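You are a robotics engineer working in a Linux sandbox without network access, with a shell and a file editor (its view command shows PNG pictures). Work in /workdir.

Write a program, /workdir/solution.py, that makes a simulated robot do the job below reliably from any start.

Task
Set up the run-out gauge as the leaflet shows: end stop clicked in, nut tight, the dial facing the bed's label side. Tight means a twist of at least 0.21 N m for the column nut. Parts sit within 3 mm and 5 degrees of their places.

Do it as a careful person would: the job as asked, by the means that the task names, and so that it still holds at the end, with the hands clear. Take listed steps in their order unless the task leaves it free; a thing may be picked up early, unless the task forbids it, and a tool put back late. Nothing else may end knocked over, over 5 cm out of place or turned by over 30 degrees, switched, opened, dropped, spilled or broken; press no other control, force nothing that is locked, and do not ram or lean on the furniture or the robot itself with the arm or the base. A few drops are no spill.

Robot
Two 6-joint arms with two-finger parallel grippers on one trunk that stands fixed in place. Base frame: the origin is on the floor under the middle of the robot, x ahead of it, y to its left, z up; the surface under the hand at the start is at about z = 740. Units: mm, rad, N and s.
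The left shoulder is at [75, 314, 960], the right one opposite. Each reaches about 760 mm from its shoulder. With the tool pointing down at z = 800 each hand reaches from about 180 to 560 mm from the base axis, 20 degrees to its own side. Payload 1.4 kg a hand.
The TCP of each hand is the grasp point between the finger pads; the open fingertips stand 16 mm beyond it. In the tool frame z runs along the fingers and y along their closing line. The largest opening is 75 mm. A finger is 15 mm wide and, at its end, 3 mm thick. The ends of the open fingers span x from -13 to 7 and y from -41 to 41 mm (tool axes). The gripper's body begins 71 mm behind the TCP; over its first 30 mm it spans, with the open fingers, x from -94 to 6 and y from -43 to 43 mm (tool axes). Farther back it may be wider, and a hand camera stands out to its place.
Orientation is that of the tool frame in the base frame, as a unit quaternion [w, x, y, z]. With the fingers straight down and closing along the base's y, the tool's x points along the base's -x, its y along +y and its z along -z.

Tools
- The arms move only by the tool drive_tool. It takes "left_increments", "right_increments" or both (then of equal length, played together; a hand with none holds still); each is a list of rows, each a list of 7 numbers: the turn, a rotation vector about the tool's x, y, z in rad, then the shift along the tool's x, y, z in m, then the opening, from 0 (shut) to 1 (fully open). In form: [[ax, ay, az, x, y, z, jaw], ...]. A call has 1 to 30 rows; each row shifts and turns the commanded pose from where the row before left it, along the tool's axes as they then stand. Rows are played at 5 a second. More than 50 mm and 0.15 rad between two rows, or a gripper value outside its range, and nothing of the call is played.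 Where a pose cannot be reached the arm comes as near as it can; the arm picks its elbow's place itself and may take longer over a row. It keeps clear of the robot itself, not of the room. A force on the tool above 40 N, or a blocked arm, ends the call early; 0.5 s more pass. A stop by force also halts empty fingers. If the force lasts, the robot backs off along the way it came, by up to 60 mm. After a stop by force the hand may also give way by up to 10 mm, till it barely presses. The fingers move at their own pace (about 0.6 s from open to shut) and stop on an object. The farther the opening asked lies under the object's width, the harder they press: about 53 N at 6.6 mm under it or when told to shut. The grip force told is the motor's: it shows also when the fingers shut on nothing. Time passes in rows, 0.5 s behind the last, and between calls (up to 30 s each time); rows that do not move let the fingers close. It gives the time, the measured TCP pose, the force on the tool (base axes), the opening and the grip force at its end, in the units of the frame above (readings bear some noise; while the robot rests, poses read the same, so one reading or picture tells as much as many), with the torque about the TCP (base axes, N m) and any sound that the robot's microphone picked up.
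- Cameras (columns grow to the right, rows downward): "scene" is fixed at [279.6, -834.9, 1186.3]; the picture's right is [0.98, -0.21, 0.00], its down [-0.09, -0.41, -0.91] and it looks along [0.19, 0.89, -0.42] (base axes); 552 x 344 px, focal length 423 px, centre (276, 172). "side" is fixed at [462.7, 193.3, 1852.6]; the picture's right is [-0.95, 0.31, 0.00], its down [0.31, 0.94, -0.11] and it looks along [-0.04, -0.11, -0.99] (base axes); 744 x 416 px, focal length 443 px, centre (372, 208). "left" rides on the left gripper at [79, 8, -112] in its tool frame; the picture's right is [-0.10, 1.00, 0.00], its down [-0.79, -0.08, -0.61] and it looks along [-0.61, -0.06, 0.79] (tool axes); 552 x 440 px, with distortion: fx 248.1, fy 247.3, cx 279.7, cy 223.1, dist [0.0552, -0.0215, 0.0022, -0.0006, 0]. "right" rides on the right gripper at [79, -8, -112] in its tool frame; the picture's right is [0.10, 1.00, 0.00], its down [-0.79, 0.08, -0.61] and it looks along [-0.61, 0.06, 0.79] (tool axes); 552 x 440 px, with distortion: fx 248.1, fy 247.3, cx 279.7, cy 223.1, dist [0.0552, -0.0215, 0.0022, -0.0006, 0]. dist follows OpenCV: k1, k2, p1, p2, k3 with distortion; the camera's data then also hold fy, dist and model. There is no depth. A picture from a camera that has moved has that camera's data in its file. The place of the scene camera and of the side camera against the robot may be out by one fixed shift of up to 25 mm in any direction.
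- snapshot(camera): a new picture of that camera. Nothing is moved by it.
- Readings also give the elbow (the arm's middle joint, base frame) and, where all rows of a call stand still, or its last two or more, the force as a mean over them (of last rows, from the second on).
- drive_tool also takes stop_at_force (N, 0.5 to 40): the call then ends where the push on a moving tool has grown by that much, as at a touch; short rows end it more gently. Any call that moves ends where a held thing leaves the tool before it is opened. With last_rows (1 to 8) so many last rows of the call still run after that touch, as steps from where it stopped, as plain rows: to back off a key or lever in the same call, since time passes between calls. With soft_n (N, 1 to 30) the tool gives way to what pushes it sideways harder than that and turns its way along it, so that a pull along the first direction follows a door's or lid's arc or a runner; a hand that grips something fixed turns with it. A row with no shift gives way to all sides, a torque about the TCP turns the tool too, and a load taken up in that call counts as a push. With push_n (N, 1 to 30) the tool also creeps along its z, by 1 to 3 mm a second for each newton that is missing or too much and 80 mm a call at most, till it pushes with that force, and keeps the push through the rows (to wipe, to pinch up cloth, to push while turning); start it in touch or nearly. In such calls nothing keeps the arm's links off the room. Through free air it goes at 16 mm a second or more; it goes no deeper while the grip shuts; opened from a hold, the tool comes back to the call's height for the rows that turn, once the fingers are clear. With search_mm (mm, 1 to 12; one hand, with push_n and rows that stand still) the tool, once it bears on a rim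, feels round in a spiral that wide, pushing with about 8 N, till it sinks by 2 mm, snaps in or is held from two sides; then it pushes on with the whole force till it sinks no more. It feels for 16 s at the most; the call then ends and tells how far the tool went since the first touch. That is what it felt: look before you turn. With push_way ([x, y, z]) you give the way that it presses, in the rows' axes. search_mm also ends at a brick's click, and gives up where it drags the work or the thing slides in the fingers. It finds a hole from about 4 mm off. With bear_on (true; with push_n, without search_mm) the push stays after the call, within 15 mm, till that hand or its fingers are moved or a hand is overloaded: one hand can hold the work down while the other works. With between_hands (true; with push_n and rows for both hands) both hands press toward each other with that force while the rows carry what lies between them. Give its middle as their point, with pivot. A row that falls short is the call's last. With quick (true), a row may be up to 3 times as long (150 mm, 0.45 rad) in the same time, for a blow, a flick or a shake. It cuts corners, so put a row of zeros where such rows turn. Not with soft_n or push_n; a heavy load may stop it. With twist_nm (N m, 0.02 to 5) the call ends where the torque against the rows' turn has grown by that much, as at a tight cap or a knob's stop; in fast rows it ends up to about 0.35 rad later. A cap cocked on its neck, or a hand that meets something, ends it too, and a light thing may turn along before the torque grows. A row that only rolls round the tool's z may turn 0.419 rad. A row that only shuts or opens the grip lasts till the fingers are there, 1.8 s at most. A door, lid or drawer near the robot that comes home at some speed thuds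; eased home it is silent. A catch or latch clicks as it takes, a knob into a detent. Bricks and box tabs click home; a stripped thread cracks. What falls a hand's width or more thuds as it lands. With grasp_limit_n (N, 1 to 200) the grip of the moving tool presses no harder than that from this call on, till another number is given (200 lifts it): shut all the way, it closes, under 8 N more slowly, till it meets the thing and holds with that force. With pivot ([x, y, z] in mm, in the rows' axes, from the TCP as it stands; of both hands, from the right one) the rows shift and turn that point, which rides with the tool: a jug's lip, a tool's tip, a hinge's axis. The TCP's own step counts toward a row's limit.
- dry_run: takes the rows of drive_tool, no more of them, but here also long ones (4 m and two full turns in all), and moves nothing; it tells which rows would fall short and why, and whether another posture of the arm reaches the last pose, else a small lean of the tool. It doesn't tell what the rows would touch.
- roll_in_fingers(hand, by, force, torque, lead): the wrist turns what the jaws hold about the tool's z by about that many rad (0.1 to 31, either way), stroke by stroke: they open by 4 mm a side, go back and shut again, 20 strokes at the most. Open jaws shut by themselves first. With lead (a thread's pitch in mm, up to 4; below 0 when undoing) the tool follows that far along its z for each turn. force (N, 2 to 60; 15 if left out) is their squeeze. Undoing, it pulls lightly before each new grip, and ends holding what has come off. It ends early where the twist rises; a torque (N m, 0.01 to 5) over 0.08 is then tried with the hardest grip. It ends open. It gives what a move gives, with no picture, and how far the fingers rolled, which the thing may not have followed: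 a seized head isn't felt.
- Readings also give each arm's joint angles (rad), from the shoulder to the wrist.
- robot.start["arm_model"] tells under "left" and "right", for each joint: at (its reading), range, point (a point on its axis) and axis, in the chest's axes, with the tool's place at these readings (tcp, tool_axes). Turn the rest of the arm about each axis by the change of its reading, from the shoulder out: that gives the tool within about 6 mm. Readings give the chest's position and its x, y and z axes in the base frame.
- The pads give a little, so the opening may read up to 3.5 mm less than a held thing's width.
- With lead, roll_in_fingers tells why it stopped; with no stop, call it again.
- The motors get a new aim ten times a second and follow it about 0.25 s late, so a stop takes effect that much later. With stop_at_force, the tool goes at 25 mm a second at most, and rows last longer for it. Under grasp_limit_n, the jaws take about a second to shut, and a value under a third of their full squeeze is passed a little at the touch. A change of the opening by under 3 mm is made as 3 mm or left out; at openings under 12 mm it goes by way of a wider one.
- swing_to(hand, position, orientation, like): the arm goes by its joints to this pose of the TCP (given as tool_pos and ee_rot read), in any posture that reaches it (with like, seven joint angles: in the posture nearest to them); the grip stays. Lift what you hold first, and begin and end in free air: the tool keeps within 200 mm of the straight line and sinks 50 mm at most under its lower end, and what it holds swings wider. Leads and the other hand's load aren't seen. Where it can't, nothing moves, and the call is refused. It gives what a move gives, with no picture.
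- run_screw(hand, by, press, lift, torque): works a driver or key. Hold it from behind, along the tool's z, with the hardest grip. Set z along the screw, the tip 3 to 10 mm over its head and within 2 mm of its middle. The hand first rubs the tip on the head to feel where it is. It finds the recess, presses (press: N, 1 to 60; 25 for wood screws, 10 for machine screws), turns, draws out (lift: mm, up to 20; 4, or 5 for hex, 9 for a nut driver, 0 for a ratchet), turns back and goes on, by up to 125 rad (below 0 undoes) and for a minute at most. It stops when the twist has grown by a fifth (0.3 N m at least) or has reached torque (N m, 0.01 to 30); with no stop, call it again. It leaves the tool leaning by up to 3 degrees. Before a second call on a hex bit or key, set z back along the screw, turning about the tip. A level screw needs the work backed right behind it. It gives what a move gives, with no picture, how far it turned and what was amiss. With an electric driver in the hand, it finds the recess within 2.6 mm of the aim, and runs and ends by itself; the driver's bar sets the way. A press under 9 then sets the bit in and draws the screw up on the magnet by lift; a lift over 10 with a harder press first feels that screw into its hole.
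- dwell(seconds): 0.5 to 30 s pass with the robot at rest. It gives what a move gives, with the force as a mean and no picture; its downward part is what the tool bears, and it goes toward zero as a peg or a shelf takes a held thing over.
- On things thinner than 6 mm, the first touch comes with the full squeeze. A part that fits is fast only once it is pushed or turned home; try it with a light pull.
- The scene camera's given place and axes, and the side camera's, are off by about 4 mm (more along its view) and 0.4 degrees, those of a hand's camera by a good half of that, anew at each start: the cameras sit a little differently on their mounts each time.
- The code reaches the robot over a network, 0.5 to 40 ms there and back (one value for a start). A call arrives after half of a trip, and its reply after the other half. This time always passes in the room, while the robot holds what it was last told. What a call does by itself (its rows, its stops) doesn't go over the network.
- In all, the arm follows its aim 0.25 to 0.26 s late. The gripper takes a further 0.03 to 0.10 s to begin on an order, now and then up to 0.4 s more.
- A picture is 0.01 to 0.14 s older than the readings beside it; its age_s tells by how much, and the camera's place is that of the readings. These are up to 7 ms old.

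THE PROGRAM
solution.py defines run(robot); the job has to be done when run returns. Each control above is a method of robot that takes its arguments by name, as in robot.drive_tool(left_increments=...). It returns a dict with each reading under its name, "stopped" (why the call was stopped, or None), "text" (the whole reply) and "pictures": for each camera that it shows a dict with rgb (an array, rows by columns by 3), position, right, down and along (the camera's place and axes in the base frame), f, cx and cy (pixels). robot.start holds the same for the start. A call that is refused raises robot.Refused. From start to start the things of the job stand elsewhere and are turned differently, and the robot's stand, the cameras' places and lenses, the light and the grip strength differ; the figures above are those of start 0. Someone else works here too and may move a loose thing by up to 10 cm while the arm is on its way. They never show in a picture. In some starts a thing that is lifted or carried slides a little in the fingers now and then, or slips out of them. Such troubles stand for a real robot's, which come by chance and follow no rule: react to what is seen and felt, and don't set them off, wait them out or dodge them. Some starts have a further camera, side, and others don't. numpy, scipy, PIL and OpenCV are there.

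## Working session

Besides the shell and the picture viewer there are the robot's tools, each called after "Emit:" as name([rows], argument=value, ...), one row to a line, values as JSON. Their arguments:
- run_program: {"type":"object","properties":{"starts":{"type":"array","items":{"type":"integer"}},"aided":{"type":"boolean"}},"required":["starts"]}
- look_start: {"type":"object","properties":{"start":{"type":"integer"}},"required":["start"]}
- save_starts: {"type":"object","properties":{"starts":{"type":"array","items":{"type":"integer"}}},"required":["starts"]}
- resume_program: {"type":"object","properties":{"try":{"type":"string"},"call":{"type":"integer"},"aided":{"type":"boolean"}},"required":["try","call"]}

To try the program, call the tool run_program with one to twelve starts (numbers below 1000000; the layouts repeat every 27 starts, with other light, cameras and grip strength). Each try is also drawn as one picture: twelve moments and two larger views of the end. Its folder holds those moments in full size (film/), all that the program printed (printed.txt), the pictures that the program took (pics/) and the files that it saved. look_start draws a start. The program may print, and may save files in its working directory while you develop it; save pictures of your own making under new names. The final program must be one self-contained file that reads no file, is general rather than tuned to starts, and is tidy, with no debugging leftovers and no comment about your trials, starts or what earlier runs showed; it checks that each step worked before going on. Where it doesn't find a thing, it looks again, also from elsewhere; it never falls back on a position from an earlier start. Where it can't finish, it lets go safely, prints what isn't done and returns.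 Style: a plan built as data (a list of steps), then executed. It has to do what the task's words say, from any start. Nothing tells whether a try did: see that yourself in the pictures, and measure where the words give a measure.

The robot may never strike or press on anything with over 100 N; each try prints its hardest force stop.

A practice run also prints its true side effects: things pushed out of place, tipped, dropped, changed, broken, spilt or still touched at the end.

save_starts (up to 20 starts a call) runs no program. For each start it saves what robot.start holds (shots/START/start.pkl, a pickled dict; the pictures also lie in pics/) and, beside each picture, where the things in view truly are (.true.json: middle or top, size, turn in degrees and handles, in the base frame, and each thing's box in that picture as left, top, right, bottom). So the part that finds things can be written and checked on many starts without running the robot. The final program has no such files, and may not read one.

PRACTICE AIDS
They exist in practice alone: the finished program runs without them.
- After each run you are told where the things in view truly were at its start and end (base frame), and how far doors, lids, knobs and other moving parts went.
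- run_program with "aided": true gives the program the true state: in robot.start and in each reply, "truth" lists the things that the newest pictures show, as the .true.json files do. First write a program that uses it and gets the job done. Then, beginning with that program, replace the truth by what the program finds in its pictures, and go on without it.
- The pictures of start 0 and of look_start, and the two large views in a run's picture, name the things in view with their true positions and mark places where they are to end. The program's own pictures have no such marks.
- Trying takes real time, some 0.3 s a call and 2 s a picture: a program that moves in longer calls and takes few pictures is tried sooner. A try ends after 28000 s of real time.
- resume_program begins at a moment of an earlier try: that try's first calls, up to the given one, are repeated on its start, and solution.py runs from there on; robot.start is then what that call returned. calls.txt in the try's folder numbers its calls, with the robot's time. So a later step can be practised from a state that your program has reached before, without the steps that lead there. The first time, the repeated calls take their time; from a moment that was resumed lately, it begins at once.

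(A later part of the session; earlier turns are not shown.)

```bash
cd /workdir; cat src/a_geom.py src/b_shape.py
```

```text
"""Sets up the run-out gauge: stands, rollers, end stop, column, bar, dial arm, nut and dial.

Every part has a solid model.  The hand cameras fit these models to the edges in their pictures, and
one Kalman filter holds the parts' poses together with the errors of both arms.  A planner picks the
hand and the grip for each part, with a set-down or a hand-over where one grip will not do.
Lengths are in mm, angles in rad, poses are 4 x 4 matrices.
"""
from dataclasses import dataclass, field
from functools import lru_cache
from itertools import product

import cv2
import numpy as np
from scipy.spatial import ConvexHull
from scipy.spatial.transform import Rotation

DEG = np.pi / 180
X, Y, Z = np.eye(3)
HERE = np.eye(4)
TABLE = 740.


class Trouble(Exception):
    """A step did not go as it should."""


# ---------------------------------------------------------------------------------------------- poses

def unit(v):
    return v / np.linalg.norm(v, axis=-1, keepdims=True)


def skew(v):
    return np.array([[0, -v[2], v[1]], [v[2], 0, -v[0]], [-v[1], v[0], 0.]])


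def pose(R=np.eye(3), p=(0, 0, 0)):
    R, p = np.asarray(R, float), np.asarray(p, float)
    M = np.zeros(np.broadcast_shapes(R.shape[:-2], p.shape[:-1]) + (4, 4))
    M[..., :3, :3], M[..., :3, 3], M[..., 3, 3] = R, p, 1
    return M


def shift(x=0, y=0, z=0):
    return pose(p=np.stack(np.broadcast_arrays(x, y, z), -1))


def turn(axis, angle):
    K, a = skew(axis), np.asarray(angle, float)[..., None, None]
    return pose(np.eye(3) + np.sin(a) * K + (1 - np.cos(a)) * (K @ K))


def spins(axis, count):
    return turn(axis, np.arange(count) * 2 * np.pi / count)


def combine(*sets):
    """All products of one pose from each set."""
    M = HERE[None]
    for N in sets:
        M = (M[:, None] @ np.reshape(N, (-1, 4, 4))).reshape(-1, 4, 4)
    return M


def apply(M, points):
    return points @ np.swapaxes(M[..., :3, :3], -1, -2) + M[..., None, :3, 3]


def inverse(M):
    R = np.swapaxes(M[..., :3, :3], -1, -2)
    return pose(R, -(R @ M[..., :3, 3:])[..., 0])


def from_vector(x):
    """The pose with shift x[:3] and rotation vector x[3:]."""
    return pose(cv2.Rodrigues(np.array(x[3:], float))[0], x[:3])


def to_vector(M):
    return np.r_[M[:3, 3], Rotation.from_matrix(M[:3, :3]).as_rotvec()]


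def adjoint(M):
    R = M[:3, :3]
    return np.block([[R, skew(M[:3, 3]) @ R], [np.zeros((3, 3)), R]])


def apart(A, B):
    """Distance and angle between two poses."""
    x = to_vector(inverse(A) @ B)
    return np.linalg.norm(x[:3]), np.linalg.norm(x[3:])


def between(A, B, count):
    """Poses on the straight way from A (left out) to B."""
    x = to_vector(inverse(A) @ B)
    return np.array([A @ from_vector(x * k / count) for k in range(1, count + 1)])


def spread(*sd):
    """Covariance of a pose from deviations in mm (three) and degrees (three)."""
    return np.diag((np.array(sd) * [1, 1, 1, DEG, DEG, DEG]) ** 2)


# ----------------------------------------------------------------------------------------- kinematics

DOWN = turn(Y, np.pi)
WRIST = np.array([-44, 0, -166.3, 1])
UPPER_ARM, FOREARM, FOREARM_BEND = 264, np.hypot(245, 60), np.arctan2(60, 245)
JOINT_LOW = np.array([-2.58, -1.53, 0.52, -1.53, 0.04, -2.05])
JOINT_HIGH = np.array([3.01, 2.05, 3.05, 1.53, 3.10, 2.05])


def link_frames(side, q):
    """Frames of the six links and of the tool, from the arm's foot; side is 1 (right) or -1 (left)."""
    q = np.moveaxis(q, -1, 0)
    steps = [turn(Z, side * q[0]), shift(20) @ turn(Y, q[1]), shift(z=UPPER_ARM) @ turn(Y, q[2] - np.pi / 2),
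             shift(245, 0, 60) @ turn(Y, q[3] - np.pi / 2), shift(z=-74) @ turn(X, side * (np.pi / 2 - q[4])),
             turn(Z, -side * q[5]), shift(WRIST[0], 0, WRIST[2]) @ DOWN]
    frames = steps[:1]
    for step in steps[1:]:
        frames.append(frames[-1] @ step)
    return frames


def solve_joints(side, tool):
    """Joint angles for tool poses given from the arm's foot; out of reach the arm is stretched."""
    w = tool @ WRIST
    heading = np.arctan2(w[..., 1], w[..., 0])
    E = turn(Z, -heading) @ tool @ DOWN
    pitch = np.arctan2(E[..., 0, 2], E[..., 2, 2])
    r, z = np.hypot(w[..., 0], w[..., 1]) - 20 + 74 * np.sin(pitch), w[..., 2] + 74 * np.cos(pitch)
    bend = np.arccos(np.clip((r * r + z * z - UPPER_ARM ** 2 - FOREARM ** 2) / (2 * UPPER_ARM * FOREARM), -1, 1))
    shoulder = np.arctan2(r, z) - np.arctan2(FOREARM * np.sin(bend), UPPER_ARM + FOREARM * np.cos(bend))
    elbow = bend + FOREARM_BEND
    return np.stack([side * heading, shoulder, elbow, pitch - shoulder - elbow + np.pi,
                     np.pi / 2 + side * np.arcsin(np.clip(E[..., 1, 2], -1, 1)),
                     -side * np.arctan2(E[..., 1, 0], E[..., 1, 1])], -1)


def joint_axes(side, frames):
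    """The joints' axes as twists, one a column."""
    axes = [side * frames[0][:3, 2], *(F[:3, 1] for F in frames[1:4]), -side * frames[4][:3, 0],
            -side * frames[5][:3, 2]]
    return np.vstack([np.cross([F[:3, 3] for F in frames[:6]], axes).T, np.transpose(axes)])


LINK_MASSES = ((1, 1.3, (0, 0, 132)), (2, 1., (125, 0, 55)), (3, .45, (0, 0, -55)), (4, .4, (0, 0, -35)),
               (6, .7, (-40, 0, -90)))


def gravity_torques(side, q):
    frames = link_frames(side, q)
    axes, torques = joint_axes(side, frames), np.zeros(6)
    for link, mass, centre in LINK_MASSES:
        weight, at = -Z * mass * 9.81, (frames[link] @ [*centre, 1])[:3]
        torques[:link + 1] += (np.r_[weight, np.cross(at, weight)] @ axes)[:link + 1] / 1000
    return torques


# --------------------------------------------------------------------------------------------- shapes

def outline(width, length, radius, step):
    """Points and outward normals round a rectangle with round corners."""
    points, normals = [], []
    for quarter in range(4):
        a, b = ((width, length), (length, width))[quarter % 2]
        R = turn(Z, quarter * np.pi / 2)[:3, :3]
        count = int((b - 2 * radius) / step + .4)
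        for t in (np.arange(count) + .5) / max(count, 1) - .5:
            points.append(R @ [a / 2, t * (b - 2 * radius), 0])
            normals.append(R[:, 0])
        count = int(2 * radius / step + .6)
        for t in (np.arange(count) + .5) / max(count, 1) * np.pi / 2:
            normals.append(R @ [np.cos(t), np.sin(t), 0])
            points.append(normals[-1] * radius + R @ [a / 2 - radius, b / 2 - radius, 0])
    return np.array(points), np.array(normals)


class Shape:
    """A union of convex solids, with sample points on the edges that a camera can see."""

    def __init__(self, step=1.5):
        self.step, self.solids, self.corners = step, [], []
        self.edges = np.zeros((0, 10))   # point, normals of its two faces, 1 for a drawn line
        self.rounds = np.zeros((0, 13))  # point on an axis, the axis, radius, the quarter that is round

    def _edge(self, M, points, first, second, drawn=False):
        normals = [np.broadcast_to(n, points.shape) @ M[:3, :3].T for n in (first, second)]
        self.edges = np.r_[self.edges, np.c_[apply(M, points), *normals, np.full(len(points), drawn)]]

    def hull(self, points):
        planes = ConvexHull(points).equations
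        self.solids.append(planes[np.unique(planes.round(3), axis=0, return_index=True)[1]])
        self.corners.append(np.array(points, float))
        return self

    def block(self, width, length, z0, z1, radius=0, x=0, y=0, frame=HERE, foot=True):
        M = frame @ shift(x, y)
        points, normals = outline(width, length, radius, self.step)
        self._edge(M, points + z1 * Z, normals, Z)
        if foot:
            self._edge(M, points + z0 * Z, normals, -Z)
        count, ring = max(1, int((z1 - z0) / self.step + .4)), []
        heights = (z0 + (np.arange(count) + .5) / count * (z1 - z0))[:, None] * Z
        for i, j in product((1, -1), repeat=2):
            corner = np.array([i * (width / 2 - radius), j * (length / 2 - radius), 0])
            if radius:
                row = np.r_[M[:3, 2], radius, i * M[:3, 0], j * M[:3, 1]]
                self.rounds = np.r_[self.rounds, np.c_[apply(M, corner + heights), np.tile(row, (count, 1))]]
            else:
                self._edge(M, corner + heights, i * X, j * Y)
            ring += [corner + radius * np.array([i * np.cos(a), j * np.sin(a), 0])
                     for a in np.linspace(0, np.pi / 2, 3 + int(radius / 5))]
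        return self.hull(apply(M, np.r_[ring + z0 * Z, ring + z1 * Z]))

    def rod(self, diameter, z0, z1, **where):
        return self.block(diameter, diameter, z0, z1, diameter / 2, **where)

    def mark(self, width, length, z, radius=0, x=0, y=0, frame=HERE):
        """The rim of a hole or a label on a face that looks along z."""
        points, normals = outline(width, length, radius, self.step * .75)
        self._edge(frame @ shift(x, y), points + z * Z, -normals, Z, True)
        return self

    def wire(self, points, facing):
        """An outline seen from the given side."""
        for a, b in zip(np.array(points), np.array(points[1:])):
            count = int(np.linalg.norm(b - a) / self.step) + 1
            along = a + (b - a) * (np.arange(count)[:, None] + .5) / count
            side = unit(np.cross(b - a, facing))
            self._edge(HERE, along, side, np.cross(side, unit(b - a)), True)
        return self

    def done(self):
        """Packs the solids and drops the edges that lie inside a face or inside the body."""
        most = max(map(len, self.solids))
        self.planes = np.array([np.resize(solid, (most, 4)) for solid in self.solids], 'f4')
        corners = np.vstack(self.corners)
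        self.low, self.high = corners.min(0), corners.max(0)
        self.centre, self.radius = (self.low + self.high) / 2, np.linalg.norm(self.high - self.low) / 2
        points, first, second = self.edges[:, :3], self.edges[:, 3:6], self.edges[:, 6:9]
        a, b, both = (self.gap(points + .7 * (i * first + j * second)) < 0 for i, j in ((1, -1), (-1, 1), (1, 1)))
        self.edges = self.edges[(self.edges[:, 9] > 0) | ((a != b) == both)]
        return self

    def _heights(self, points):
        """Heights of the points over all planes: solids by planes by points."""
        return self.planes[..., :3] @ points.T.astype('f4') + self.planes[..., 3:]

    def gap(self, points):
        """A lower bound on the points' distance from the shape; negative inside."""
        return self._heights(points).max(1).min(0)

    def hides(self, eye, points, grow):
        """Whether the shape, grown a little, stands between the eye and the points."""
        a, b = self._heights(eye[None]) - grow, self._heights(points) - grow
        t = a / np.where(np.abs(a - b) < 1e-6, 1e-6, a - b)
        enter, leave = np.where(a >= b, t, 0).max(1), np.where(a < b, t, 1).min(1)
        return (np.maximum(enter, 0) < np.minimum(leave, 1)).any(0)

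    def contour(self, eye):
        """Points and tangents of the edges and outlines that face the eye."""
        e, r = self.edges, self.rounds
        sight = unit(eye - e[:, :3])
        first, second = (e[:, 3:6] * sight).sum(1), (e[:, 6:9] * sight).sum(1)
        faces = np.where(e[:, 9] > 0, second > .12, np.maximum(first, second) > .03)
        points, tangents = [e[faces, :3]], [np.cross(e[faces, 3:6], e[faces, 6:9])]
        axis, radius = r[:, 3:6], r[:, 6:7]
        sight = eye - r[:, :3]
        sight -= (sight * axis).sum(1, keepdims=True) * axis
        far = np.maximum(np.linalg.norm(sight, axis=1, keepdims=True), radius * 1.01)
        for sign in (1, -1):
            n = (radius * sight + sign * np.sqrt(far ** 2 - radius ** 2) * np.cross(axis, sight)) / far ** 2
            on = ((n * r[:, 7:10]).sum(1) >= 0) & ((n * r[:, 10:13]).sum(1) > 0)
            points.append((r[:, :3] + radius * n)[on])
            tangents.append(axis[on])
        return np.vstack(points), np.vstack(tangents)

    @lru_cache(None)
    def skin(self, step):
        """Points spread over the surface, the corners among them."""
        points = list(self.corners)
        for corners in self.corners:
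            for triangle in corners[ConvexHull(corners).simplices]:
                n = int(2 * np.ptp(triangle, axis=0).max() / step) + 1
                i, j = np.nonzero(np.add.outer(np.arange(n + 1), np.arange(n + 1)) <= n)
                points.append(np.c_[i, j, n - i - j] @ triangle / n)
        points = np.vstack(points)
        points = points[self.gap(points) > -.1]
        return points[np.unique(np.round(points / step), axis=0, return_index=True)[1]]


# ---------------------------------------------------------------------------------------- the gripper

PAD = np.array([-.5, 0, 9])   # the point of the finger pads that is set on a part
FULL_OPENING = 75.
FINGER_SLICES = ((16, -4, 0, 2.8), (6, -14.8, .3, 4.5), (-10, -27.6, .8, 7.4), (-26, -41, 1.3, 15),
                 (-34, -62, 1.5, 26), (-38, -94, 1.6, 34), (-54, -94, 2, 34))   # z, far x, inner y, outer y


def finger_shape(side):
    shape = Shape(1.5)
    slices = [[(x, side * y, z) for x in (far, 7) for y in (inner, outer)] for z, far, inner, outer in FINGER_SLICES]
    for upper, lower in zip(slices, slices[1:]):
        shape.hull(upper + lower)
    outer = ((3.1, 14), (5.6, 0), (6.85, -8), (9.5, -16), (19.6, -40))
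    inner = ((-5.9, 14), (-14.75, 6), (-21.6, -2), (-40, -26))
    shape.wire([(7, side * y, z) for y, z in outer], X)
    shape.wire([(x, side * (16 - z) * .03, z) for x, z in inner], -side * Y)
    return shape.wire([(5, 0, 16), (-2, 0, 16)], -side * Y).done()


def box(*sides):
    return list(product(*sides))


FINGERS = {side: finger_shape(side) for side in (1, -1)}
PALM = Shape(9).hull(box((-95, 7), (-50, 50), (-78, -52))).rod(58, -200, -78, x=-44).done()
CAMERA = Shape().hull(box((64, 106), (-25, 25), (-145, -100))).hull(box((-16, 80), (-8, 8), (-126, -108))).done()
LINKS = {1: Shape().hull(box((-38, 38), (-42, 42), (-35, 300))).done(),
         2: Shape().hull(box((-35, 35), (-38, 38), (-35, 35)) + box((30, 280), (-36, 36), (28, 95))).done(),
         3: Shape().hull(box((-45, 62), (-36, 36), (-105, 0))).done()}
TRUNK = Shape().hull(box((-250, 125), (-420, 420), (0, 945))).done()


def opening_for(width):
    return min(width + 16, FULL_OPENING)


@lru_cache(None)
def hand_balls(opening):
    """The hand as balls (x, y, z, radius) in the tool frame; they grow away from the fingertips."""
    parts = [PALM.skin(20), CAMERA.skin(16)]
    for side, finger in FINGERS.items():
        fine, coarse = finger.skin(5), finger.skin(13)
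        parts.append(np.r_[fine[fine[:, 2] > -2], coarse[coarse[:, 2] <= -2]] + side * opening / 2 * Y)
    points = np.vstack(parts)
    return np.c_[points, np.clip(-.1 * points[:, 2], 0, 6)]


# ------------------------------------------------------------------------------------------ the parts

FLIP = spins(Y, 2)
ALONG_X = turn(Y, np.pi / 2)
BED_TOP, SOCKET_TOP, BAR_Y = 18, 46, -22


def notched_walls(shape, length, notches, floor):
    """Two walls with notches for the rollers' axles."""
    ends = [-length / 2] + [y + side * 4.4 for y in notches for side in (-1, 1)] + [length / 2]
    for x in (-10.4, 10.4):
        shape.block(6.1, length, 9, floor, x=x)
        for a, b in zip(ends[::2], ends[1::2]):
            shape.block(6.1, b - a, floor - 1, 41, x=x, y=(a + b) / 2)
    return shape


def bed_shape():
    shape = Shape(2.5).block(290, 124, 1, BED_TOP - .4, 5.3)
    shape.step = 1.5
    shape.block(34, 34, BED_TOP - 1, SOCKET_TOP - .6, 3.3, y=36, foot=False).mark(14.1, 14.1, SOCKET_TOP - .6, y=36)
    for x, y in product((-75, 75), (-19, 19)):
        shape.rod(7.9, BED_TOP - 1, 27.5, x=x, y=BAR_Y + y, foot=False)
    shape.mark(10.1, 10.1, BED_TOP - .4, 5.05, x=-128.5, y=BAR_Y)
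    return shape.mark(56.5, 13.3, BED_TOP - .4, y=-51.7)


def stand_shape():
    shape = notched_walls(Shape().block(26.9, 57.2, .5, 15.3), 57.2, (-16.5, 16.5), 31)
    return shape.mark(8, 8, 15.3, 4, y=-19).mark(8, 8, 15.3, 4, y=19)


def rest_shape():
    shape = Shape(2).block(156.5, 44, 1, 5.5, 2.8)
    for x in (-68, 68):
        shape.block(12, 42, 4, 20, x=x).block(12, 16.4, 19, 26, x=x, y=-12.8).block(12, 16.4, 19, 26, x=x, y=12.8)
    return shape


def dial_shape():
    shape = Shape().rod(54.8, -8.5, 8.5, frame=shift(z=34) @ turn(X, np.pi / 2))
    return shape.rod(15, 0, 8).rod(8, -21.5, 1).rod(4.2, -38, -20)


@dataclass
class Grip:
    """A way to take a part: where the pads go, the axis they close along, and how poor a hold it is."""
    centres: list
    axis: np.ndarray
    width: float
    cost: float = 0


@dataclass(eq=False)
class Kind:
    """A kind of thing: its model, its colours, and the ways it can be gripped and can lie."""
    name: str
    shape: Shape
    colours: tuple
    grips: tuple = ()
    symmetry: np.ndarray = field(default_factory=lambda: HERE[None])
    stands: tuple = (HERE,)   # orientations in which it may be set down on the table
    falls: tuple = ()         # further orientations in which it may come to lie
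    marks: tuple = ()         # colours, each with points where it shows

    def __post_init__(self):
        self.shape.done()
        self.stands, self.falls = ([self.resting(M) for M in poses] for poses in (self.stands, self.falls))
        tools, self.widths, self.costs = np.zeros((0, 4, 4)), np.zeros(0), np.zeros(0)
        for grip in self.grips:
            across = unit(np.cross(grip.axis, Z if abs(grip.axis[2]) < .9 else Y))
            frame = pose(np.c_[across, grip.axis, np.cross(across, grip.axis)])
            for tool in combine(pose(p=grip.centres), frame, spins(Z, 2), spins(Y, 36), pose(p=-PAD)):
                if not (np.abs(self.symmetry[:, None] @ tool - tools).max((2, 3)) < .01).any():
                    tools = np.r_[tools, [tool]]
                    self.widths, self.costs = np.r_[self.widths, grip.width], np.r_[self.costs, grip.cost]
        usable = np.array([self.shape.gap(apply(tool, hand_balls(opening_for(width))[:, :3])).min() > 2.5
                           and self.shape.gap(apply(tool, hand_balls(width)[:, :3])).min() > -.8
                           for tool, width in zip(tools, self.widths)], bool)
        self.tools, self.widths, self.costs = tools[usable], self.widths[usable], self.costs[usable]

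    def distance(self, A, B):
        """How far the corners of the part's box lie apart at two poses, symmetry allowed for."""
        corners = np.array(box(*zip(self.shape.low, self.shape.high)))
        return np.linalg.norm(apply(A @ self.symmetry, corners) - apply(B, corners), axis=-1).max(-1).min()

    def resting(self, M):
        """The orientation M, lowered on to the table."""
        low = apply(M, np.vstack(self.shape.corners))[:, 2].min()
        return shift(z=TABLE - (0 if 0 <= low <= 1 else low)) @ M


def heights(*zs):
    return [(0, 0, z) for z in zs]


BED = Kind('bed', bed_shape(), ('teal',), marks=(('white', box(range(-26, 27, 4), (-56, -47.5), [18.5])),))
RACK = Kind('roller rack', notched_walls(Shape(2).block(60, 184, 1, 11.7, 4.7), 176, (-69, -23, 23, 69), 31),
            ('cream',), symmetry=spins(Z, 2))
REST = Kind('bar rest', rest_shape(), ('cream',), symmetry=spins(Z, 2))
HOLDER = Kind('holder', Shape(2.5).block(168, 56, 1, 41.6, 4.6).mark(7.3, 7.3, 41.6, 3.65, x=54.4), ('cream',),
              marks=(('brass', box([-62], [0], range(50, 96, 5))),))
STAND = Kind('roller stand', stand_shape(), ('blue',),
             (Grip(heights(21), X, 27), Grip(heights(12), Y, 58, 1.5)), spins(Z, 2),
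             falls=(ALONG_X, turn(X, np.pi / 2), turn(X, np.pi)))
ROLLER = Kind('roller', Shape().rod(32, -7, 7).rod(7.8, -20, 20), ('steel',),
              (Grip(heights(0), Z, 40), Grip([(13, 0, 0)], Z, 14, 1), Grip(heights(0), X, 32, 1)),
              combine(FLIP, spins(Z, 36)), (), (ALONG_X, turn(Y, 47 * DEG)))
STOP = Kind('end stop', Shape().rod(14.7, 0, 57.7).rod(9.6, -12, 1), ('brass',),
            (Grip(heights(30, 48), X, 15), Grip(heights(14), X, 15, .3)), spins(Z, 24), (), (ALONG_X,))
COLUMN = Kind('column', Shape().block(18.8, 18.8, 0, 48.3).block(13.4, 13.4, -27, 1).block(11.9, 11.9, 47, 60)
              .rod(6.5, 59, 79), ('dark',), (Grip(heights(14, 34), X, 19),), spins(Z, 4), (), (ALONG_X,))
BAR = Kind('test bar', Shape(2.5).rod(9, -120, 120), ('steel',),
           (Grip(heights(0), X, 9), Grip(heights(32), X, 9, .5)), combine(FLIP, spins(Z, 24)), (), (ALONG_X,))
DIAL_ARM = Kind('dial arm', Shape().block(26, 86, .7, 13.7, 5.5).mark(12.1, 12.1, 13.7, y=29)
                .mark(8, 8, 13.7, 4, y=-29), ('orange',),
                (Grip([(0, 0, 12)], X, 26), Grip([(0, -24, 12), (0, 24, 12)], X, 26, .7)))
NUT = Kind('column nut', Shape().rod(27.8, .7, 13.8).mark(8.4, 8.4, 13.8, 4.2), ('brass',),
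           (Grip(heights(12), X, 28),), spins(Z, 24))
DIAL = Kind('dial', dial_shape(), ('white', 'dark'),
            (Grip([(0, -3, 34), (0, 3, 34)], X, 55),
             *(Grip([(0, -3, 34), (0, 3, 34)], turn(Y, a * DEG)[:3, 0], 55, .4) for a in (-50, -25, 25, 50)),
             Grip([(0, 0, 34), (-12, 0, 42), (12, 0, 42)], Y, 18, .4)),
            stands=(turn(X, np.pi / 2), turn(X, -np.pi / 2)),
            marks=(('white', box((-9, 0, 9), [-9.5], (25, 34, 43))), ('dark', box((-9, 0, 9), [9.5], (25, 34, 43)))))
```

```bash
cd /workdir; cat src/c_vision.py src/d_cell.py
```

```text
# --------------------------------------------------------------------------------------------- vision

COLOURS = {   # bounds on brightness, red over green and blue over green, as logarithms against the table
    'teal': ((-1.3, -.05), (-.7, -.1), (-.2, .12)),
    'blue': ((-2., .4), (-2., -.15), (.22, 2.)),
    'orange': ((-1.5, .5), (.5, 2.), (-3., -.3)),
    'brass': ((-1., .7), (.08, .5), (-3., -.42)),
    'cream': ((-.3, 1.), (-.02, .2), (-.4, -.075)),
    'white': ((.22, 2.), (-.1, .2), (-.25, .1)),
    'dark': ((-4., -.5), (-.12, .3), (-.3, .25)),
    'steel': ((-.6, 1.), (.035, .25), (-.25, .05)),
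}


class View:
    """A picture and its lens."""

    def __init__(self, picture):
        self.image = picture['rgb'].astype('f4')
        self.f = np.array([picture['f'], picture.get('fy', picture['f'])])
        self.centre = np.array([picture['cx'], picture['cy']])
        self.lens = np.array(picture.get('dist', np.zeros(5)), float)
        self.size = np.array(self.image.shape[1::-1])
        self._fields = None

    def project(self, points):
        p = np.clip(points[..., :2] / np.maximum(points[..., 2:], 5), -1.6, 1.6)
        x, y, k = p[..., 0], p[..., 1], self.lens
        r = x * x + y * y
        scale = 1 + r * (k[0] + r * k[1])
        return np.stack([x * scale + 2 * k[2] * x * y + k[3] * (r + 2 * x * x),
                         y * scale + k[2] * (r + 2 * y * y) + 2 * k[3] * x * y], -1) * self.f + self.centre

    def shows(self, points):
        pixels = self.project(points)
        return (points[..., 2] > 20) & ((pixels > 3) & (pixels < self.size - 4)).all(-1)

    def motion(self, M, points):
        """How the pixels of a body's points move with its pose M: points by 2 by 6."""
        Q = apply(M, points)
        J = np.stack([self.project(Q + .05 * d) - self.project(Q - .05 * d) for d in M[:3, :3].T], -1) * 10
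        return np.concatenate([J, np.cross(points[:, None], J)], -1)

    def normals(self, M, points, tangents):
        """Pixels of edge points, the edges' normals there, and their pixels per mm."""
        pixels = self.project(apply(M, points))
        along = self.project(apply(M, points + .1 * tangents)) - pixels
        length = np.maximum(np.linalg.norm(along, axis=1), 1e-9)
        return pixels, along[:, ::-1] * [1, -1] / length[:, None], length * 10

    @staticmethod
    def read(image, pixels, method=cv2.INTER_LINEAR):
        return cv2.remap(image, pixels.astype('f4'), None, method, borderMode=cv2.BORDER_REPLICATE)

    def nearest_edges(self, pixels, normals, reach, sigma):
        """Offsets along the normals to the likeliest colour steps, and how far each is to be trusted."""
        t, along = np.arange(-reach - 1.5, reach + 1.6, .5), normals[:, ::-1] * [-1, 1]
        line = pixels[:, None] + normals[:, None] * t[:, None]
        profile = sum(self.read(self.image, line + k * along[:, None], cv2.INTER_CUBIC) for k in (-.8, 0, .8)) / 3
        step = profile[:, 2:] - profile[:, :-2]
        grey = step.mean(-1)
        step = np.sqrt(grey ** 2 + 1.5 * ((step - grey[..., None]) ** 2).sum(-1))
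        a, b, c = step[:, :-2], step[:, 1:-1], step[:, 2:]
        offsets = t[2:-2] + np.clip(.25 * (a - c) / np.minimum(a - 2 * b + c, -1e-6), -.5, .5)
        b = np.where((b >= a) & (b > c) & (b > 2.5), b, 0)
        best = np.arange(len(b)), (b / (b + 12) * np.exp(-.5 * (offsets / max(1.5 * sigma, 1)) ** 2)).argmax(1)
        offsets, b = offsets[best], b[best]
        return offsets, b * b / (b * b + 7 ** 2) / (1 + (offsets / sigma) ** 2) ** 2

    def edge_field(self, blur):
        """Thin edges as vectors of twice their angle, blurred."""
        if self._fields is None:
            image = cv2.GaussianBlur(self.image, (0, 0), .7)
            grey = image.mean(-1, keepdims=True)
            image = np.dstack([grey, 1.2 * (image - grey)])
            gx, gy = cv2.Sobel(image, -1, 1, 0) / 8, cv2.Sobel(image, -1, 0, 1) / 8
            field = np.dstack([(gx * gx - gy * gy).sum(-1), 2 * (gx * gy).sum(-1)])
            power = np.linalg.norm(field, axis=-1) + 1e-6
            ridge = np.maximum(np.sqrt(power) - cv2.GaussianBlur(np.sqrt(power), (0, 0), 2), 0) ** 2
            field *= (ridge / (ridge + 4) / power)[..., None]
            self._fields = {s: cv2.GaussianBlur(field, (0, 0), s) * float(np.hypot(1, s)) for s in (.7, 1.5, 3)}
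        return self._fields[blur]

    def coloured(self, names, table):
        """1 where the picture has one of the named colours, given the table's colour."""
        r, g, b = np.moveaxis(np.log((cv2.GaussianBlur(self.image, (0, 0), .8) + 4) / (table + 4)), -1, 0)
        tones = np.dstack([g, r - g, b - g])
        bounds = [np.transpose(COLOURS[name]) for name in names]
        return np.any([((tones > low) & (tones < high)).all(-1) for low, high in bounds], 0).astype('f4')


def unhidden(points, blockers):
    """Which points (camera frame) no blocker hides; a blocker is a shape, its pose and a margin."""
    free, rays = np.ones(len(points), bool), unit(points)
    for shape, M, grow in blockers:
        centre = M[:3, :3] @ shape.centre + M[:3, 3]
        ahead = rays @ centre
        near = np.flatnonzero(free & (centre @ centre - np.maximum(ahead, 0) ** 2 < (shape.radius + 5) ** 2))
        if len(near):
            back = inverse(M)
            free[near] = ~shape.hides(back[:3, 3], apply(back, points[near]), grow)
    return free


def visible_edges(view, shape, M, blockers, rng):
    """Edge points and tangents that the view should show, their weights, and their share of all."""
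    eye = inverse(M)[:3, 3]
    points, tangents = shape.contour(eye)
    scale = view.normals(M, points, tangents)[2]
    weights = np.minimum(scale * shape.step / 1.5, 1) * (scale * np.linalg.norm(eye - points, axis=1) > .25 * view.f[0])
    keep = np.flatnonzero(rng.random(len(points)) < weights * min(1, 700 / (weights.sum() + 1)))
    keep = keep[~shape.hides(eye, points[keep], -.35)]
    Q = apply(M, points[keep])
    shown = view.shows(Q) & unhidden(Q, blockers)
    return points[keep[shown]], tangents[keep[shown]], shown.sum() / max(len(keep), 1)


def search(view, M, points, tangents, cov, rng):
    """The change of pose, drawn from cov, that best lays the edge points on the picture's edges."""
    some = rng.permutation(len(points))[:200]
    pixels, n, _ = view.normals(M, points[some], tangents[some])
    wanted = np.c_[n[:, 0] ** 2 - n[:, 1] ** 2, 2 * n[:, 0] * n[:, 1]].astype('f4').ravel() / len(n)
    values, vectors = np.linalg.eigh(cov)
    modes = vectors * np.sqrt(np.maximum(values, 0))
    moves = (view.motion(M, points[some]) @ modes).reshape(-1, 6)
    _, sizes, order = np.linalg.svd(moves, full_matrices=False)
    sizes = sizes / np.sqrt(len(n)) + 1e-9
    moves, modes = (moves @ order.T).astype('f4'), modes @ order.T
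    z = rng.standard_normal((int(np.clip(40 * np.prod(np.maximum(sizes, 1)), 200, 3000)), 6)) * 1.2 * (sizes > .4)
    z[0] = 0
    for blur, jitter, keep in ((3, 0, 30), (3, 2, 25), (1.5, 1.5, 20), (1.5, 1, 15), (.7, .7, 10), (.7, .4, 1)):
        if jitter:
            z = np.r_[z, np.repeat(z, 12, 0) + rng.standard_normal((12 * len(z), 6)) * np.minimum(jitter / sizes, .5)]
        found = view.read(view.edge_field(blur), (z.astype('f4') @ moves.T).reshape(len(z), -1, 2) + pixels.astype('f4'))
        z = z[np.argsort(.004 * (z * z).sum(1) - found.reshape(len(z), -1) @ wanted)[:keep]]
    return modes @ z[0]


@dataclass
class Fit:
    """A pose in the camera's frame, with the curvature and the slope of the evidence for it."""
    pose: np.ndarray
    weight: np.ndarray
    pull: np.ndarray
    found: float   # share of the expected edges that were found, in the worst direction
    shown: float   # share of the edges that nothing hides


def fit(view, shape, prior, cov, blockers, rng):
    """Fits a shape near a prior pose to the view; None if too little of it is in sight."""
    M = prior
    points, tangents, shown = visible_edges(view, shape, M, blockers, rng)
    if len(points) >= 20:
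        J = view.motion(M, points)
        if np.einsum('nij,jk,nik->n', J, cov, J).mean() > .8:
            M = M @ from_vector(search(view, M, points, tangents, cov, rng))
            points, tangents, shown = visible_edges(view, shape, M, blockers, rng)
    if len(points) < 20:
        return None
    for reach, sigma in ((3, 1.3), (2.5, 1.), (2, .8), (2, .7), (2, .7)):
        pixels, normals, _ = view.normals(M, points, tangents)
        offsets, trust = view.nearest_edges(pixels, normals, reach, sigma)
        J = np.einsum('ni,nij->nj', normals, view.motion(M, points))
        w = trust / (.3 ** 2 * (1 + trust.sum() / 40))
        weight, pull, gone = J.T @ (J * w[:, None]), J.T @ (w * offsets), to_vector(inverse(prior) @ M)
        step = np.linalg.solve(np.eye(6) + cov @ weight, cov @ (pull + weight @ gone)) - gone
        M, pull = M @ from_vector(step), pull - weight @ step
    floor = 4 * np.eye(2)
    found = np.linalg.solve(normals.T @ normals + floor, normals.T @ (normals * trust[:, None]) + floor * trust.mean())
    return Fit(M, weight, pull, np.linalg.eigvals(found).real.min(), shown)


# ------------------------------------------------------------------------------- what is known, and how well

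class Filter:
    """A Kalman filter over the errors of its members: arms, cameras and things."""

    def __init__(self):
        self.members, self.cov = [], np.zeros((0, 0))

    def join(self, member, cov):
        size = len(self.cov)
        self.cov = np.pad(self.cov, (0, len(cov)))
        self.cov[size:, size:] = cov
        self.members.append(member)
        return slice(size, len(self.cov))

    def link(self, frame, base):
        """The pose of a frame in a base frame (None for the room), and how it moves with the errors."""
        motion = frame.motion() - (base.motion() if base else 0)
        return (inverse(base.pose) if base else HERE) @ frame.pose, adjoint(inverse(frame.pose)) @ motion

    def doubt(self, frame, base):
        A = self.link(frame, base)[1]
        return A @ self.cov @ A.T

    def learn(self, frame, base, measured, weight, pull=np.zeros(6)):
        """Takes in evidence on the pose of a frame in a base frame."""
        total = np.zeros(len(self.cov))
        for _ in range(3):
            M, A = self.link(frame, base)
            PA = self.cov @ A.T
            gain = PA @ np.linalg.inv(np.eye(6) + weight @ A @ PA)
            step = gain @ (pull + weight @ (to_vector(inverse(M) @ measured) + A @ total)) - total
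            total += step
            for member in self.members:
                member.correct(step[member.slot])
            if np.abs(A @ step * [1, 1, 1, 200, 200, 200]).max() < 1:
                break
        self.cov -= gain @ weight @ PA.T
        self.cov = (self.cov + self.cov.T) / 2


class Frame:
    """Something with an uncertain pose on a parent: a frame, an arm's tool, or None for the room."""

    def __init__(self, belief, parent, local, cov):
        self.belief, self.parent, self.local = belief, parent, local
        self.slot = belief.join(self, cov)

    @property
    def pose(self):
        return self.parent.pose @ self.local if self.parent else self.local

    def motion(self):
        J = self.parent.motion() if self.parent else np.zeros((6, len(self.belief.cov)))
        J[:, self.slot] += adjoint(self.pose)
        return J

    def correct(self, step):
        self.local = self.local @ from_vector(step)

    def loosen(self, cov):
        self.belief.cov[self.slot, self.slot] += cov

    def attach(self, parent):
        """Changes the parent and keeps the pose."""
        self.local, A = self.belief.link(self, parent)
        self.parent, cov = parent, self.belief.cov
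        cov[self.slot] = A @ cov
        cov[:, self.slot] = cov @ A.T

    def put(self, parent, local, cov):
        """Forgets what was known of the pose."""
        self.parent, self.local = parent, local
        self.belief.cov[self.slot] = self.belief.cov[:, self.slot] = 0
        self.loosen(cov)


class Thing(Frame):
    def __init__(self, belief, kind, parent=None, local=HERE, cov=np.zeros((6, 6))):
        super().__init__(belief, parent, local, cov)
        self.kind, self.shape = kind, kind.shape
        self.lost, self.fell, self.fitted = parent is None, False, False

    @property
    def known(self):
        return not self.lost and (not isinstance(self.parent, Thing) or self.parent.known)

    @property
    def middle(self):
        return (self.pose @ [*self.shape.centre, 1])[:3]

    def cov_in_room(self, *sd):
        """A covariance given along the room's axes, about the thing's middle, in the thing's frame."""
        A = adjoint(inverse(self.pose) @ pose(p=self.middle))
        return A @ spread(*sd) @ A.T


class Arm:
    """An arm: its readings, the errors between them and its true pose, and its commands."""
    OFFSET, SAG, LASH, DRIFT, FOOT = (slice(6 * k, 6 * k + 6) for k in range(5))
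    ERRORS = np.r_[np.zeros(6), np.array([0, .04, .05, .3, .4, 0, -.1, -.02, 0, 0, -.06, -.06]) * DEG, np.zeros(12)]
    DRIFT_SD = np.array([.08, .06, .06, .14, .14, .16]) * DEG
    ERROR_SD = np.r_[np.array([1, 1, 1, 2.5, 3, 3.5, 0, .05, .05, .3, .4, .4, .08, .04, .04, .08, .08, .08]) * DEG,
                     DRIFT_SD, 8, 8, 6, .7 * DEG, .7 * DEG, 0]
    FRICTION = np.array([.21, .45, .33, .23, .28, .28]) * DEG

    def __init__(self, cell, name, side):
        self.cell, self.name, self.side, self.held = cell, name, side, None
        start = cell.robot.start
        self.foot = shift(*start['arm_model'][name]['point'][0][:2]) @ pose(p=start['chest position'])
        self.errors, self.lash, self.angles, self.jaw = self.ERRORS.copy(), np.zeros(6), None, 1.
        self.slot = cell.belief.join(self, np.diag(self.ERROR_SD ** 2))
        self.read(start)
        self.aim = self.angles
        picture = start['pictures'][name]
        U, _, V = np.linalg.svd(np.transpose([picture['right'], picture['down'], picture['along']]))
        mount = inverse(self.foot @ link_frames(side, self.angles)[-1]) @ pose(U @ V, picture['position'])
        self.camera = Frame(cell.belief, self, mount, spread(2, 2.2, 3, .3, .3, .3))
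        self.table_colour = None

    def read(self, reply):
        """Takes the readings of a reply; the small errors are drawn anew as the joints move."""
        tool = link_frames(self.side, np.delete(reply[f'{self.name}_joint angles'], 2))[-1]
        tool[:3, 3] = reply[f'{self.name}_tool_pos'] - self.foot[:3, 3]
        angles = solve_joints(self.side, tool)
        moved = np.zeros(6) if self.angles is None else angles - self.angles
        if np.abs(moved).max() > .003:
            self.lash = np.clip(self.lash + moved / (.12 * DEG), -1, 1)
            kept = .97 * np.exp(-np.abs(moved).sum() / 1.5)
            drift, cov = np.arange(self.slot.start, self.slot.stop)[self.DRIFT], self.cell.belief.cov
            self.errors[self.DRIFT] *= kept
            cov[drift] *= kept
            cov[:, drift] *= kept
            cov[drift, drift] += (1 - kept ** 2) * self.DRIFT_SD ** 2
        self.angles, self.torques = angles, gravity_torques(self.side, angles)
        self.opening = reply[f'{self.name}_grip_width']
        self.correct(0)

    def correct(self, step):
        self.errors += step
        self.base = self.foot @ from_vector(self.errors[self.FOOT])
        self.joints = self.angles + self.joint_errors(self.torques)
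        self.frames = [self.base @ F for F in link_frames(self.side, self.joints)]
        self.pose = self.frames[-1]

    def joint_errors(self, torques):
        e = self.errors
        return e[self.OFFSET] + e[self.SAG] * torques + e[self.LASH] * self.lash + e[self.DRIFT]

    def motion(self):
        J, axes = np.zeros((6, len(self.cell.belief.cov))), joint_axes(self.side, self.frames)
        J[:, self.slot] = np.hstack([axes, axes * self.torques, axes * self.lash, axes, adjoint(self.base)])
        return J

    def solve(self, tools):
        return solve_joints(self.side, inverse(self.base) @ tools)

    def strain(self, tools):
        """A cost that grows toward the joints' limits; infinite for tool poses out of reach."""
        angles = self.solve(tools) - self.errors[self.OFFSET]
        room = np.minimum(angles - JOINT_LOW, JOINT_HIGH - angles)
        return np.where(room.min(-1) > .08, (.05 / np.maximum(room, .01)).sum(-1), np.inf)

    def solids(self):
        """The arm's shapes with their poses."""
        return hand_solids(self.pose, self.opening) + [(shape, self.frames[k]) for k, shape in LINKS.items()]

    def follow(self, path, free=True, **options):
        """Plays true joint angles, one set a row, with each command led by the joint's friction."""
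        lead, last, rows = self.aim - self.angles, self.angles, []
        for joints in path:
            angles = joints - self.joint_errors(gravity_torques(self.side, joints))
            lead, last = np.clip(lead + 8 * (angles - last), -self.FRICTION, self.FRICTION), angles
            rows.append(self.row_to(angles + lead))
        reply = self.play(rows, **options)
        self.aim += (1 if reply['stopped'] else .7 * free) * (self.angles + lead - self.aim)
        return reply

    def row_to(self, aim):
        before, after = link_frames(self.side, np.array([self.aim, aim]))[-1]
        step, self.aim = to_vector(inverse(before) @ after), aim
        return [*step[3:], *step[:3] / 1000]

    def play(self, rows, **options):
        for first in range(0, len(rows), 30):
            chunk = [[*map(float, row), self.jaw] for row in rows[first:first + 30]]
            reply = self.cell.robot.drive_tool(**{f'{self.name}_increments': chunk}, **options)
            for arm in self.cell.arms:
                arm.read(reply)
            if reply['stopped']:
                break
        return reply

    def set_opening(self, opening, **options):
        self.jaw = float(np.clip(opening / FULL_OPENING, 0, 1))
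        return self.play([np.zeros(6)] * 2, **options)


def hand_solids(tool, opening):
    fingers = [(finger, tool @ shift(y=side * opening / 2)) for side, finger in FINGERS.items()]
    return fingers + [(PALM, tool), (CAMERA, tool)]


ZONE = np.array([[140, -540], [800, 640]])   # the part of the table that the arms can reach
SEEN = .42                                   # share of a thing's edges that must be found


class Cell:
    """The robot, the things, and the pictures that tie them together."""

    def __init__(self, robot):
        self.robot, self.belief, self.rng = robot, Filter(), np.random.default_rng(0)
        self.arms, self.things = [], []
        self.floor = 130   # the hands keep this high over the table until it has been surveyed
        self.field = self.fence = np.zeros((0, 3))
        for name, side in (('left', -1), ('right', 1)):
            self.arms.append(Arm(self, name, side))

    def add(self, kind, *where):
        self.things.append(Thing(self.belief, kind, *where))
        return self.things[-1]

    def fence_in(self):
        """Notes the patch of table that the things stand on; beyond it stands what is not part of the job."""
        corners = np.vstack([apply(t.pose, np.vstack(t.shape.corners))[:, :2] for t in self.things if t.known])
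        self.field = ConvexHull(corners).equations
        self.fence = ConvexHull(np.r_[corners, box((-100, 230), (-470, 560))]).equations
        self.floor = 0

    def other(self, arm):
        return self.arms[arm is self.arms[0]]

    def blockers(self, camera, arm, but):
        """What may hide things from an arm's camera at the given pose."""
        solids = [(t.shape, t.pose, -.3) for t in self.things if t.known and t is not but]
        solids += [(shape, M, .8) for shape, M in hand_solids(camera @ inverse(arm.camera.local), arm.opening)[:3]]
        solids += [(shape, M, 1.5) for shape, M in self.other(arm).solids()]
        back = inverse(camera)
        return [(shape, back @ M, grow) for shape, M, grow in solids]

    def snapshot(self, arm):
        return View(self.robot.snapshot(camera=arm.name)['pictures'][arm.name])

    def take_in(self, arm, frame, shape, result, offset=HERE):
        """Gives a fit to the filter, less the certainty that blur and shading do not allow."""
        eye = inverse(result.pose)[:3, 3]
        far = np.linalg.norm(eye - shape.centre)
        sight = (eye - shape.centre) / far
        blur = .05 + far / 1800
        floor = np.diag([blur ** 2] * 3 + [(.001 + blur / shape.radius) ** 2] * 3)
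        floor[:3, :3] += np.outer(sight, sight) * (far * blur / shape.radius) ** 2
        A = adjoint(pose(p=shape.centre))
        soften = adjoint(inverse(offset)).T @ np.linalg.inv(np.eye(6) + result.weight @ A @ floor @ A.T)
        self.belief.learn(frame, arm.camera, result.pose @ inverse(offset),
                          soften @ result.weight @ adjoint(inverse(offset)), soften @ result.pull)

    def check_mount(self, arm, view):
        """Fits the fingers' outlines, which tells how the camera sits on the hand."""
        for finger, offset in 2 * hand_solids(HERE, arm.opening)[:2]:
            A = adjoint(inverse(offset))
            result = fit(view, finger, inverse(arm.camera.local) @ offset,
                         A @ self.belief.doubt(arm, arm.camera) @ A.T, [], self.rng)
            if result and result.found > .6:
                self.take_in(arm, arm, finger, result, offset)

    def match(self, arm, view, thing, extra=0):
        """Fits a thing near its believed pose, or as much further off as extra allows."""
        M, A = self.belief.link(thing, arm.camera)
        cov = A @ self.belief.cov @ A.T + spread(.15, .15, .15, .15, .15, .15) + extra
        return fit(view, thing.shape, M, cov, self.blockers(arm.camera.pose, arm, thing), self.rng)

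    def observe(self, arm, view=None, last=(), within=380):
        """Updates all things that an arm's camera shows well; returns the fits by thing."""
        view, fits, eye = view or self.snapshot(arm), {}, arm.camera.pose[:3, 3]
        far = {t: np.linalg.norm(t.middle - eye) for t in self.things if t.known}
        for thing in sorted(far, key=lambda t: (t in last, far[t] / t.shape.radius)):
            if thing in last or far[thing] < min(within, 14 * thing.shape.radius) + thing.shape.radius:
                fits[thing] = result = self.match(arm, view, thing)
                if result and result.found > SEEN and (result.shown > .3 or thing in last):
                    self.take_in(arm, thing, thing.shape, result)
        return fits

    def table_grid(self, arm, view, step, height=0):
        """Points over the table that the view shows, and their pixels."""
        x, y = np.meshgrid(*(np.arange(low, high, step) for low, high in ZONE.T))
        points = np.c_[x.ravel(), y.ravel(), np.full(x.size, TABLE + height)]
        Q = apply(inverse(arm.camera.pose), points)
        shown = view.shows(Q) & (np.linalg.norm(Q, axis=1) < 620)
        return points[shown], Q[shown]

    def learn_table_colour(self, arm, view):
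        points, Q = self.table_grid(arm, view, 12)
        Q = Q[(points[:, 0] > 320) & unhidden(Q, self.blockers(arm.camera.pose, arm, None))]
        if len(Q) > 150:
            colours = view.read(view.image, view.project(Q)[None])[0]
            if arm.table_colour is not None:
                colours = colours[np.abs(np.log((colours + 4) / (arm.table_colour + 4))).max(1) < .25]
            if len(colours) > 100:
                arm.table_colour = np.median(colours, 0)

    def guesses(self, arm, view, thing, mask):
        """Poses of a thing on the table whose outline best covers the mask, best first."""
        shape, back, found = thing.shape, inverse(arm.camera.pose), []
        inside = shape.skin(shape.radius / 3)
        inside = shape.centre + .9 * (inside[self.rng.permutation(len(inside))[:40]] - shape.centre)
        step = np.clip(shape.radius / 6, 3.5, 9)
        for rest in thing.kind.stands + (thing.kind.falls if thing.fell else []):
            body = apply(rest, np.vstack(shape.corners))
            middle = (body.min(0) + body.max(0)) / 2
            spots, Q = self.table_grid(arm, view, step, middle[2] - TABLE)
            if not len(Q):
                continue
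            near = cv2.blur(mask, (9, 9))[tuple(view.project(Q).astype(int).T[::-1])] > .15
            spots = self.rng.permutation(spots[near])[:1500]
            if not len(spots):
                continue
            ring = outline(*np.ptp(body, axis=0)[:2] + 14, 7, shape.radius / 5)[0] + [0, 0, TABLE - middle[2]]
            yaws = spins(Z, 36 if shape.radius > 40 else 24) @ pose(p=-middle) @ rest
            for yaw in yaws:
                marks = np.r_[apply(yaw, inside), apply(yaw @ inverse(rest) @ pose(p=middle), ring)]
                values = view.read(mask, view.project(apply(back, spots)[:, None] + marks @ back[:3, :3].T))
                scores = values[:, :len(inside)].mean(1) - .7 * values[:, len(inside):].mean(1)
                found += [(scores[k], pose(p=spots[k]) @ yaw) for k in np.argsort(-scores)[:12]]
        chosen = []
        for score, M in sorted(found, key=lambda entry: -entry[0]):
            if score < .3 or len(chosen) == 10:
                break
            if all(thing.kind.distance(M, N) > .35 * shape.radius for _, N in chosen):
                chosen.append((score, M))
        return chosen, step

    def find(self, arm, view, thing):
        """Looks for a thing anywhere on the table in one view; True if it was found."""
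        self.learn_table_colour(arm, view)
        if arm.table_colour is None:
            return False
        kind, before, best = thing.kind, (thing.parent, thing.local), (0, None, None)
        mask = view.coloured(kind.colours, arm.table_colour)
        guesses, step = self.guesses(arm, view, thing, mask)
        thing.lost = True
        blockers = self.blockers(arm.camera.pose, arm, thing)
        for score, M in guesses:
            thing.put(None, M, 0)
            if any(t.known and t.shape.gap(apply(inverse(t.pose), thing.middle[None]))[0] < 0 for t in self.things):
                continue
            prior = self.belief.link(thing, arm.camera)[0]
            cov = self.belief.doubt(thing, arm.camera) + thing.cov_in_room(100, 100, .1, .1, .1, 6)
            J = view.motion(prior, thing.shape.centre[None])[0]
            cov -= cov @ J.T @ np.linalg.solve(J @ cov @ J.T + np.eye(2) * (.7 * step) ** 2, J @ cov)
            result = fit(view, thing.shape, prior, cov, blockers, self.rng)
            if result and result.shown > .65 and self.colours_agree(arm, view, kind, result.pose, blockers):
                best = max(best, (result.found + .3 * score, M, result), key=lambda entry: entry[0])
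        _, M, result = best
        if not result or result.found < SEEN:
            thing.put(*before, 0)
            return False
        found = arm.camera.pose @ result.pose
        lean = found[:3, :3] @ M[:3, :3].T
        level = pose(p=[*found[:2, 3], M[2, 3]]) @ turn(Z, np.arctan2(lean[1, 0], lean[0, 0])) @ pose(M[:3, :3])
        thing.put(None, level, 0)
        thing.loosen(thing.cov_in_room(100, 100, .15, .1, .1, 30))
        self.take_in(arm, thing, thing.shape, result)
        thing.lost = False
        return True

    @staticmethod
    def colours_agree(arm, view, kind, M, blockers):
        """Whether the marks that tell a thing's ends or faces apart have their colours, and some are in sight."""
        votes, eye = [], inverse(M)[:3, 3]
        for colour, points in kind.marks:
            points = np.array(points, float)
            Q = apply(M, points)
            Q = Q[view.shows(Q) & unhidden(Q, blockers) & ~kind.shape.hides(eye, points, 0)]
            if len(Q):
                votes.append(view.read(view.coloured([colour], arm.table_colour), view.project(Q)[None]).mean() > .3)
        return not kind.marks or (bool(votes) and all(votes))
```

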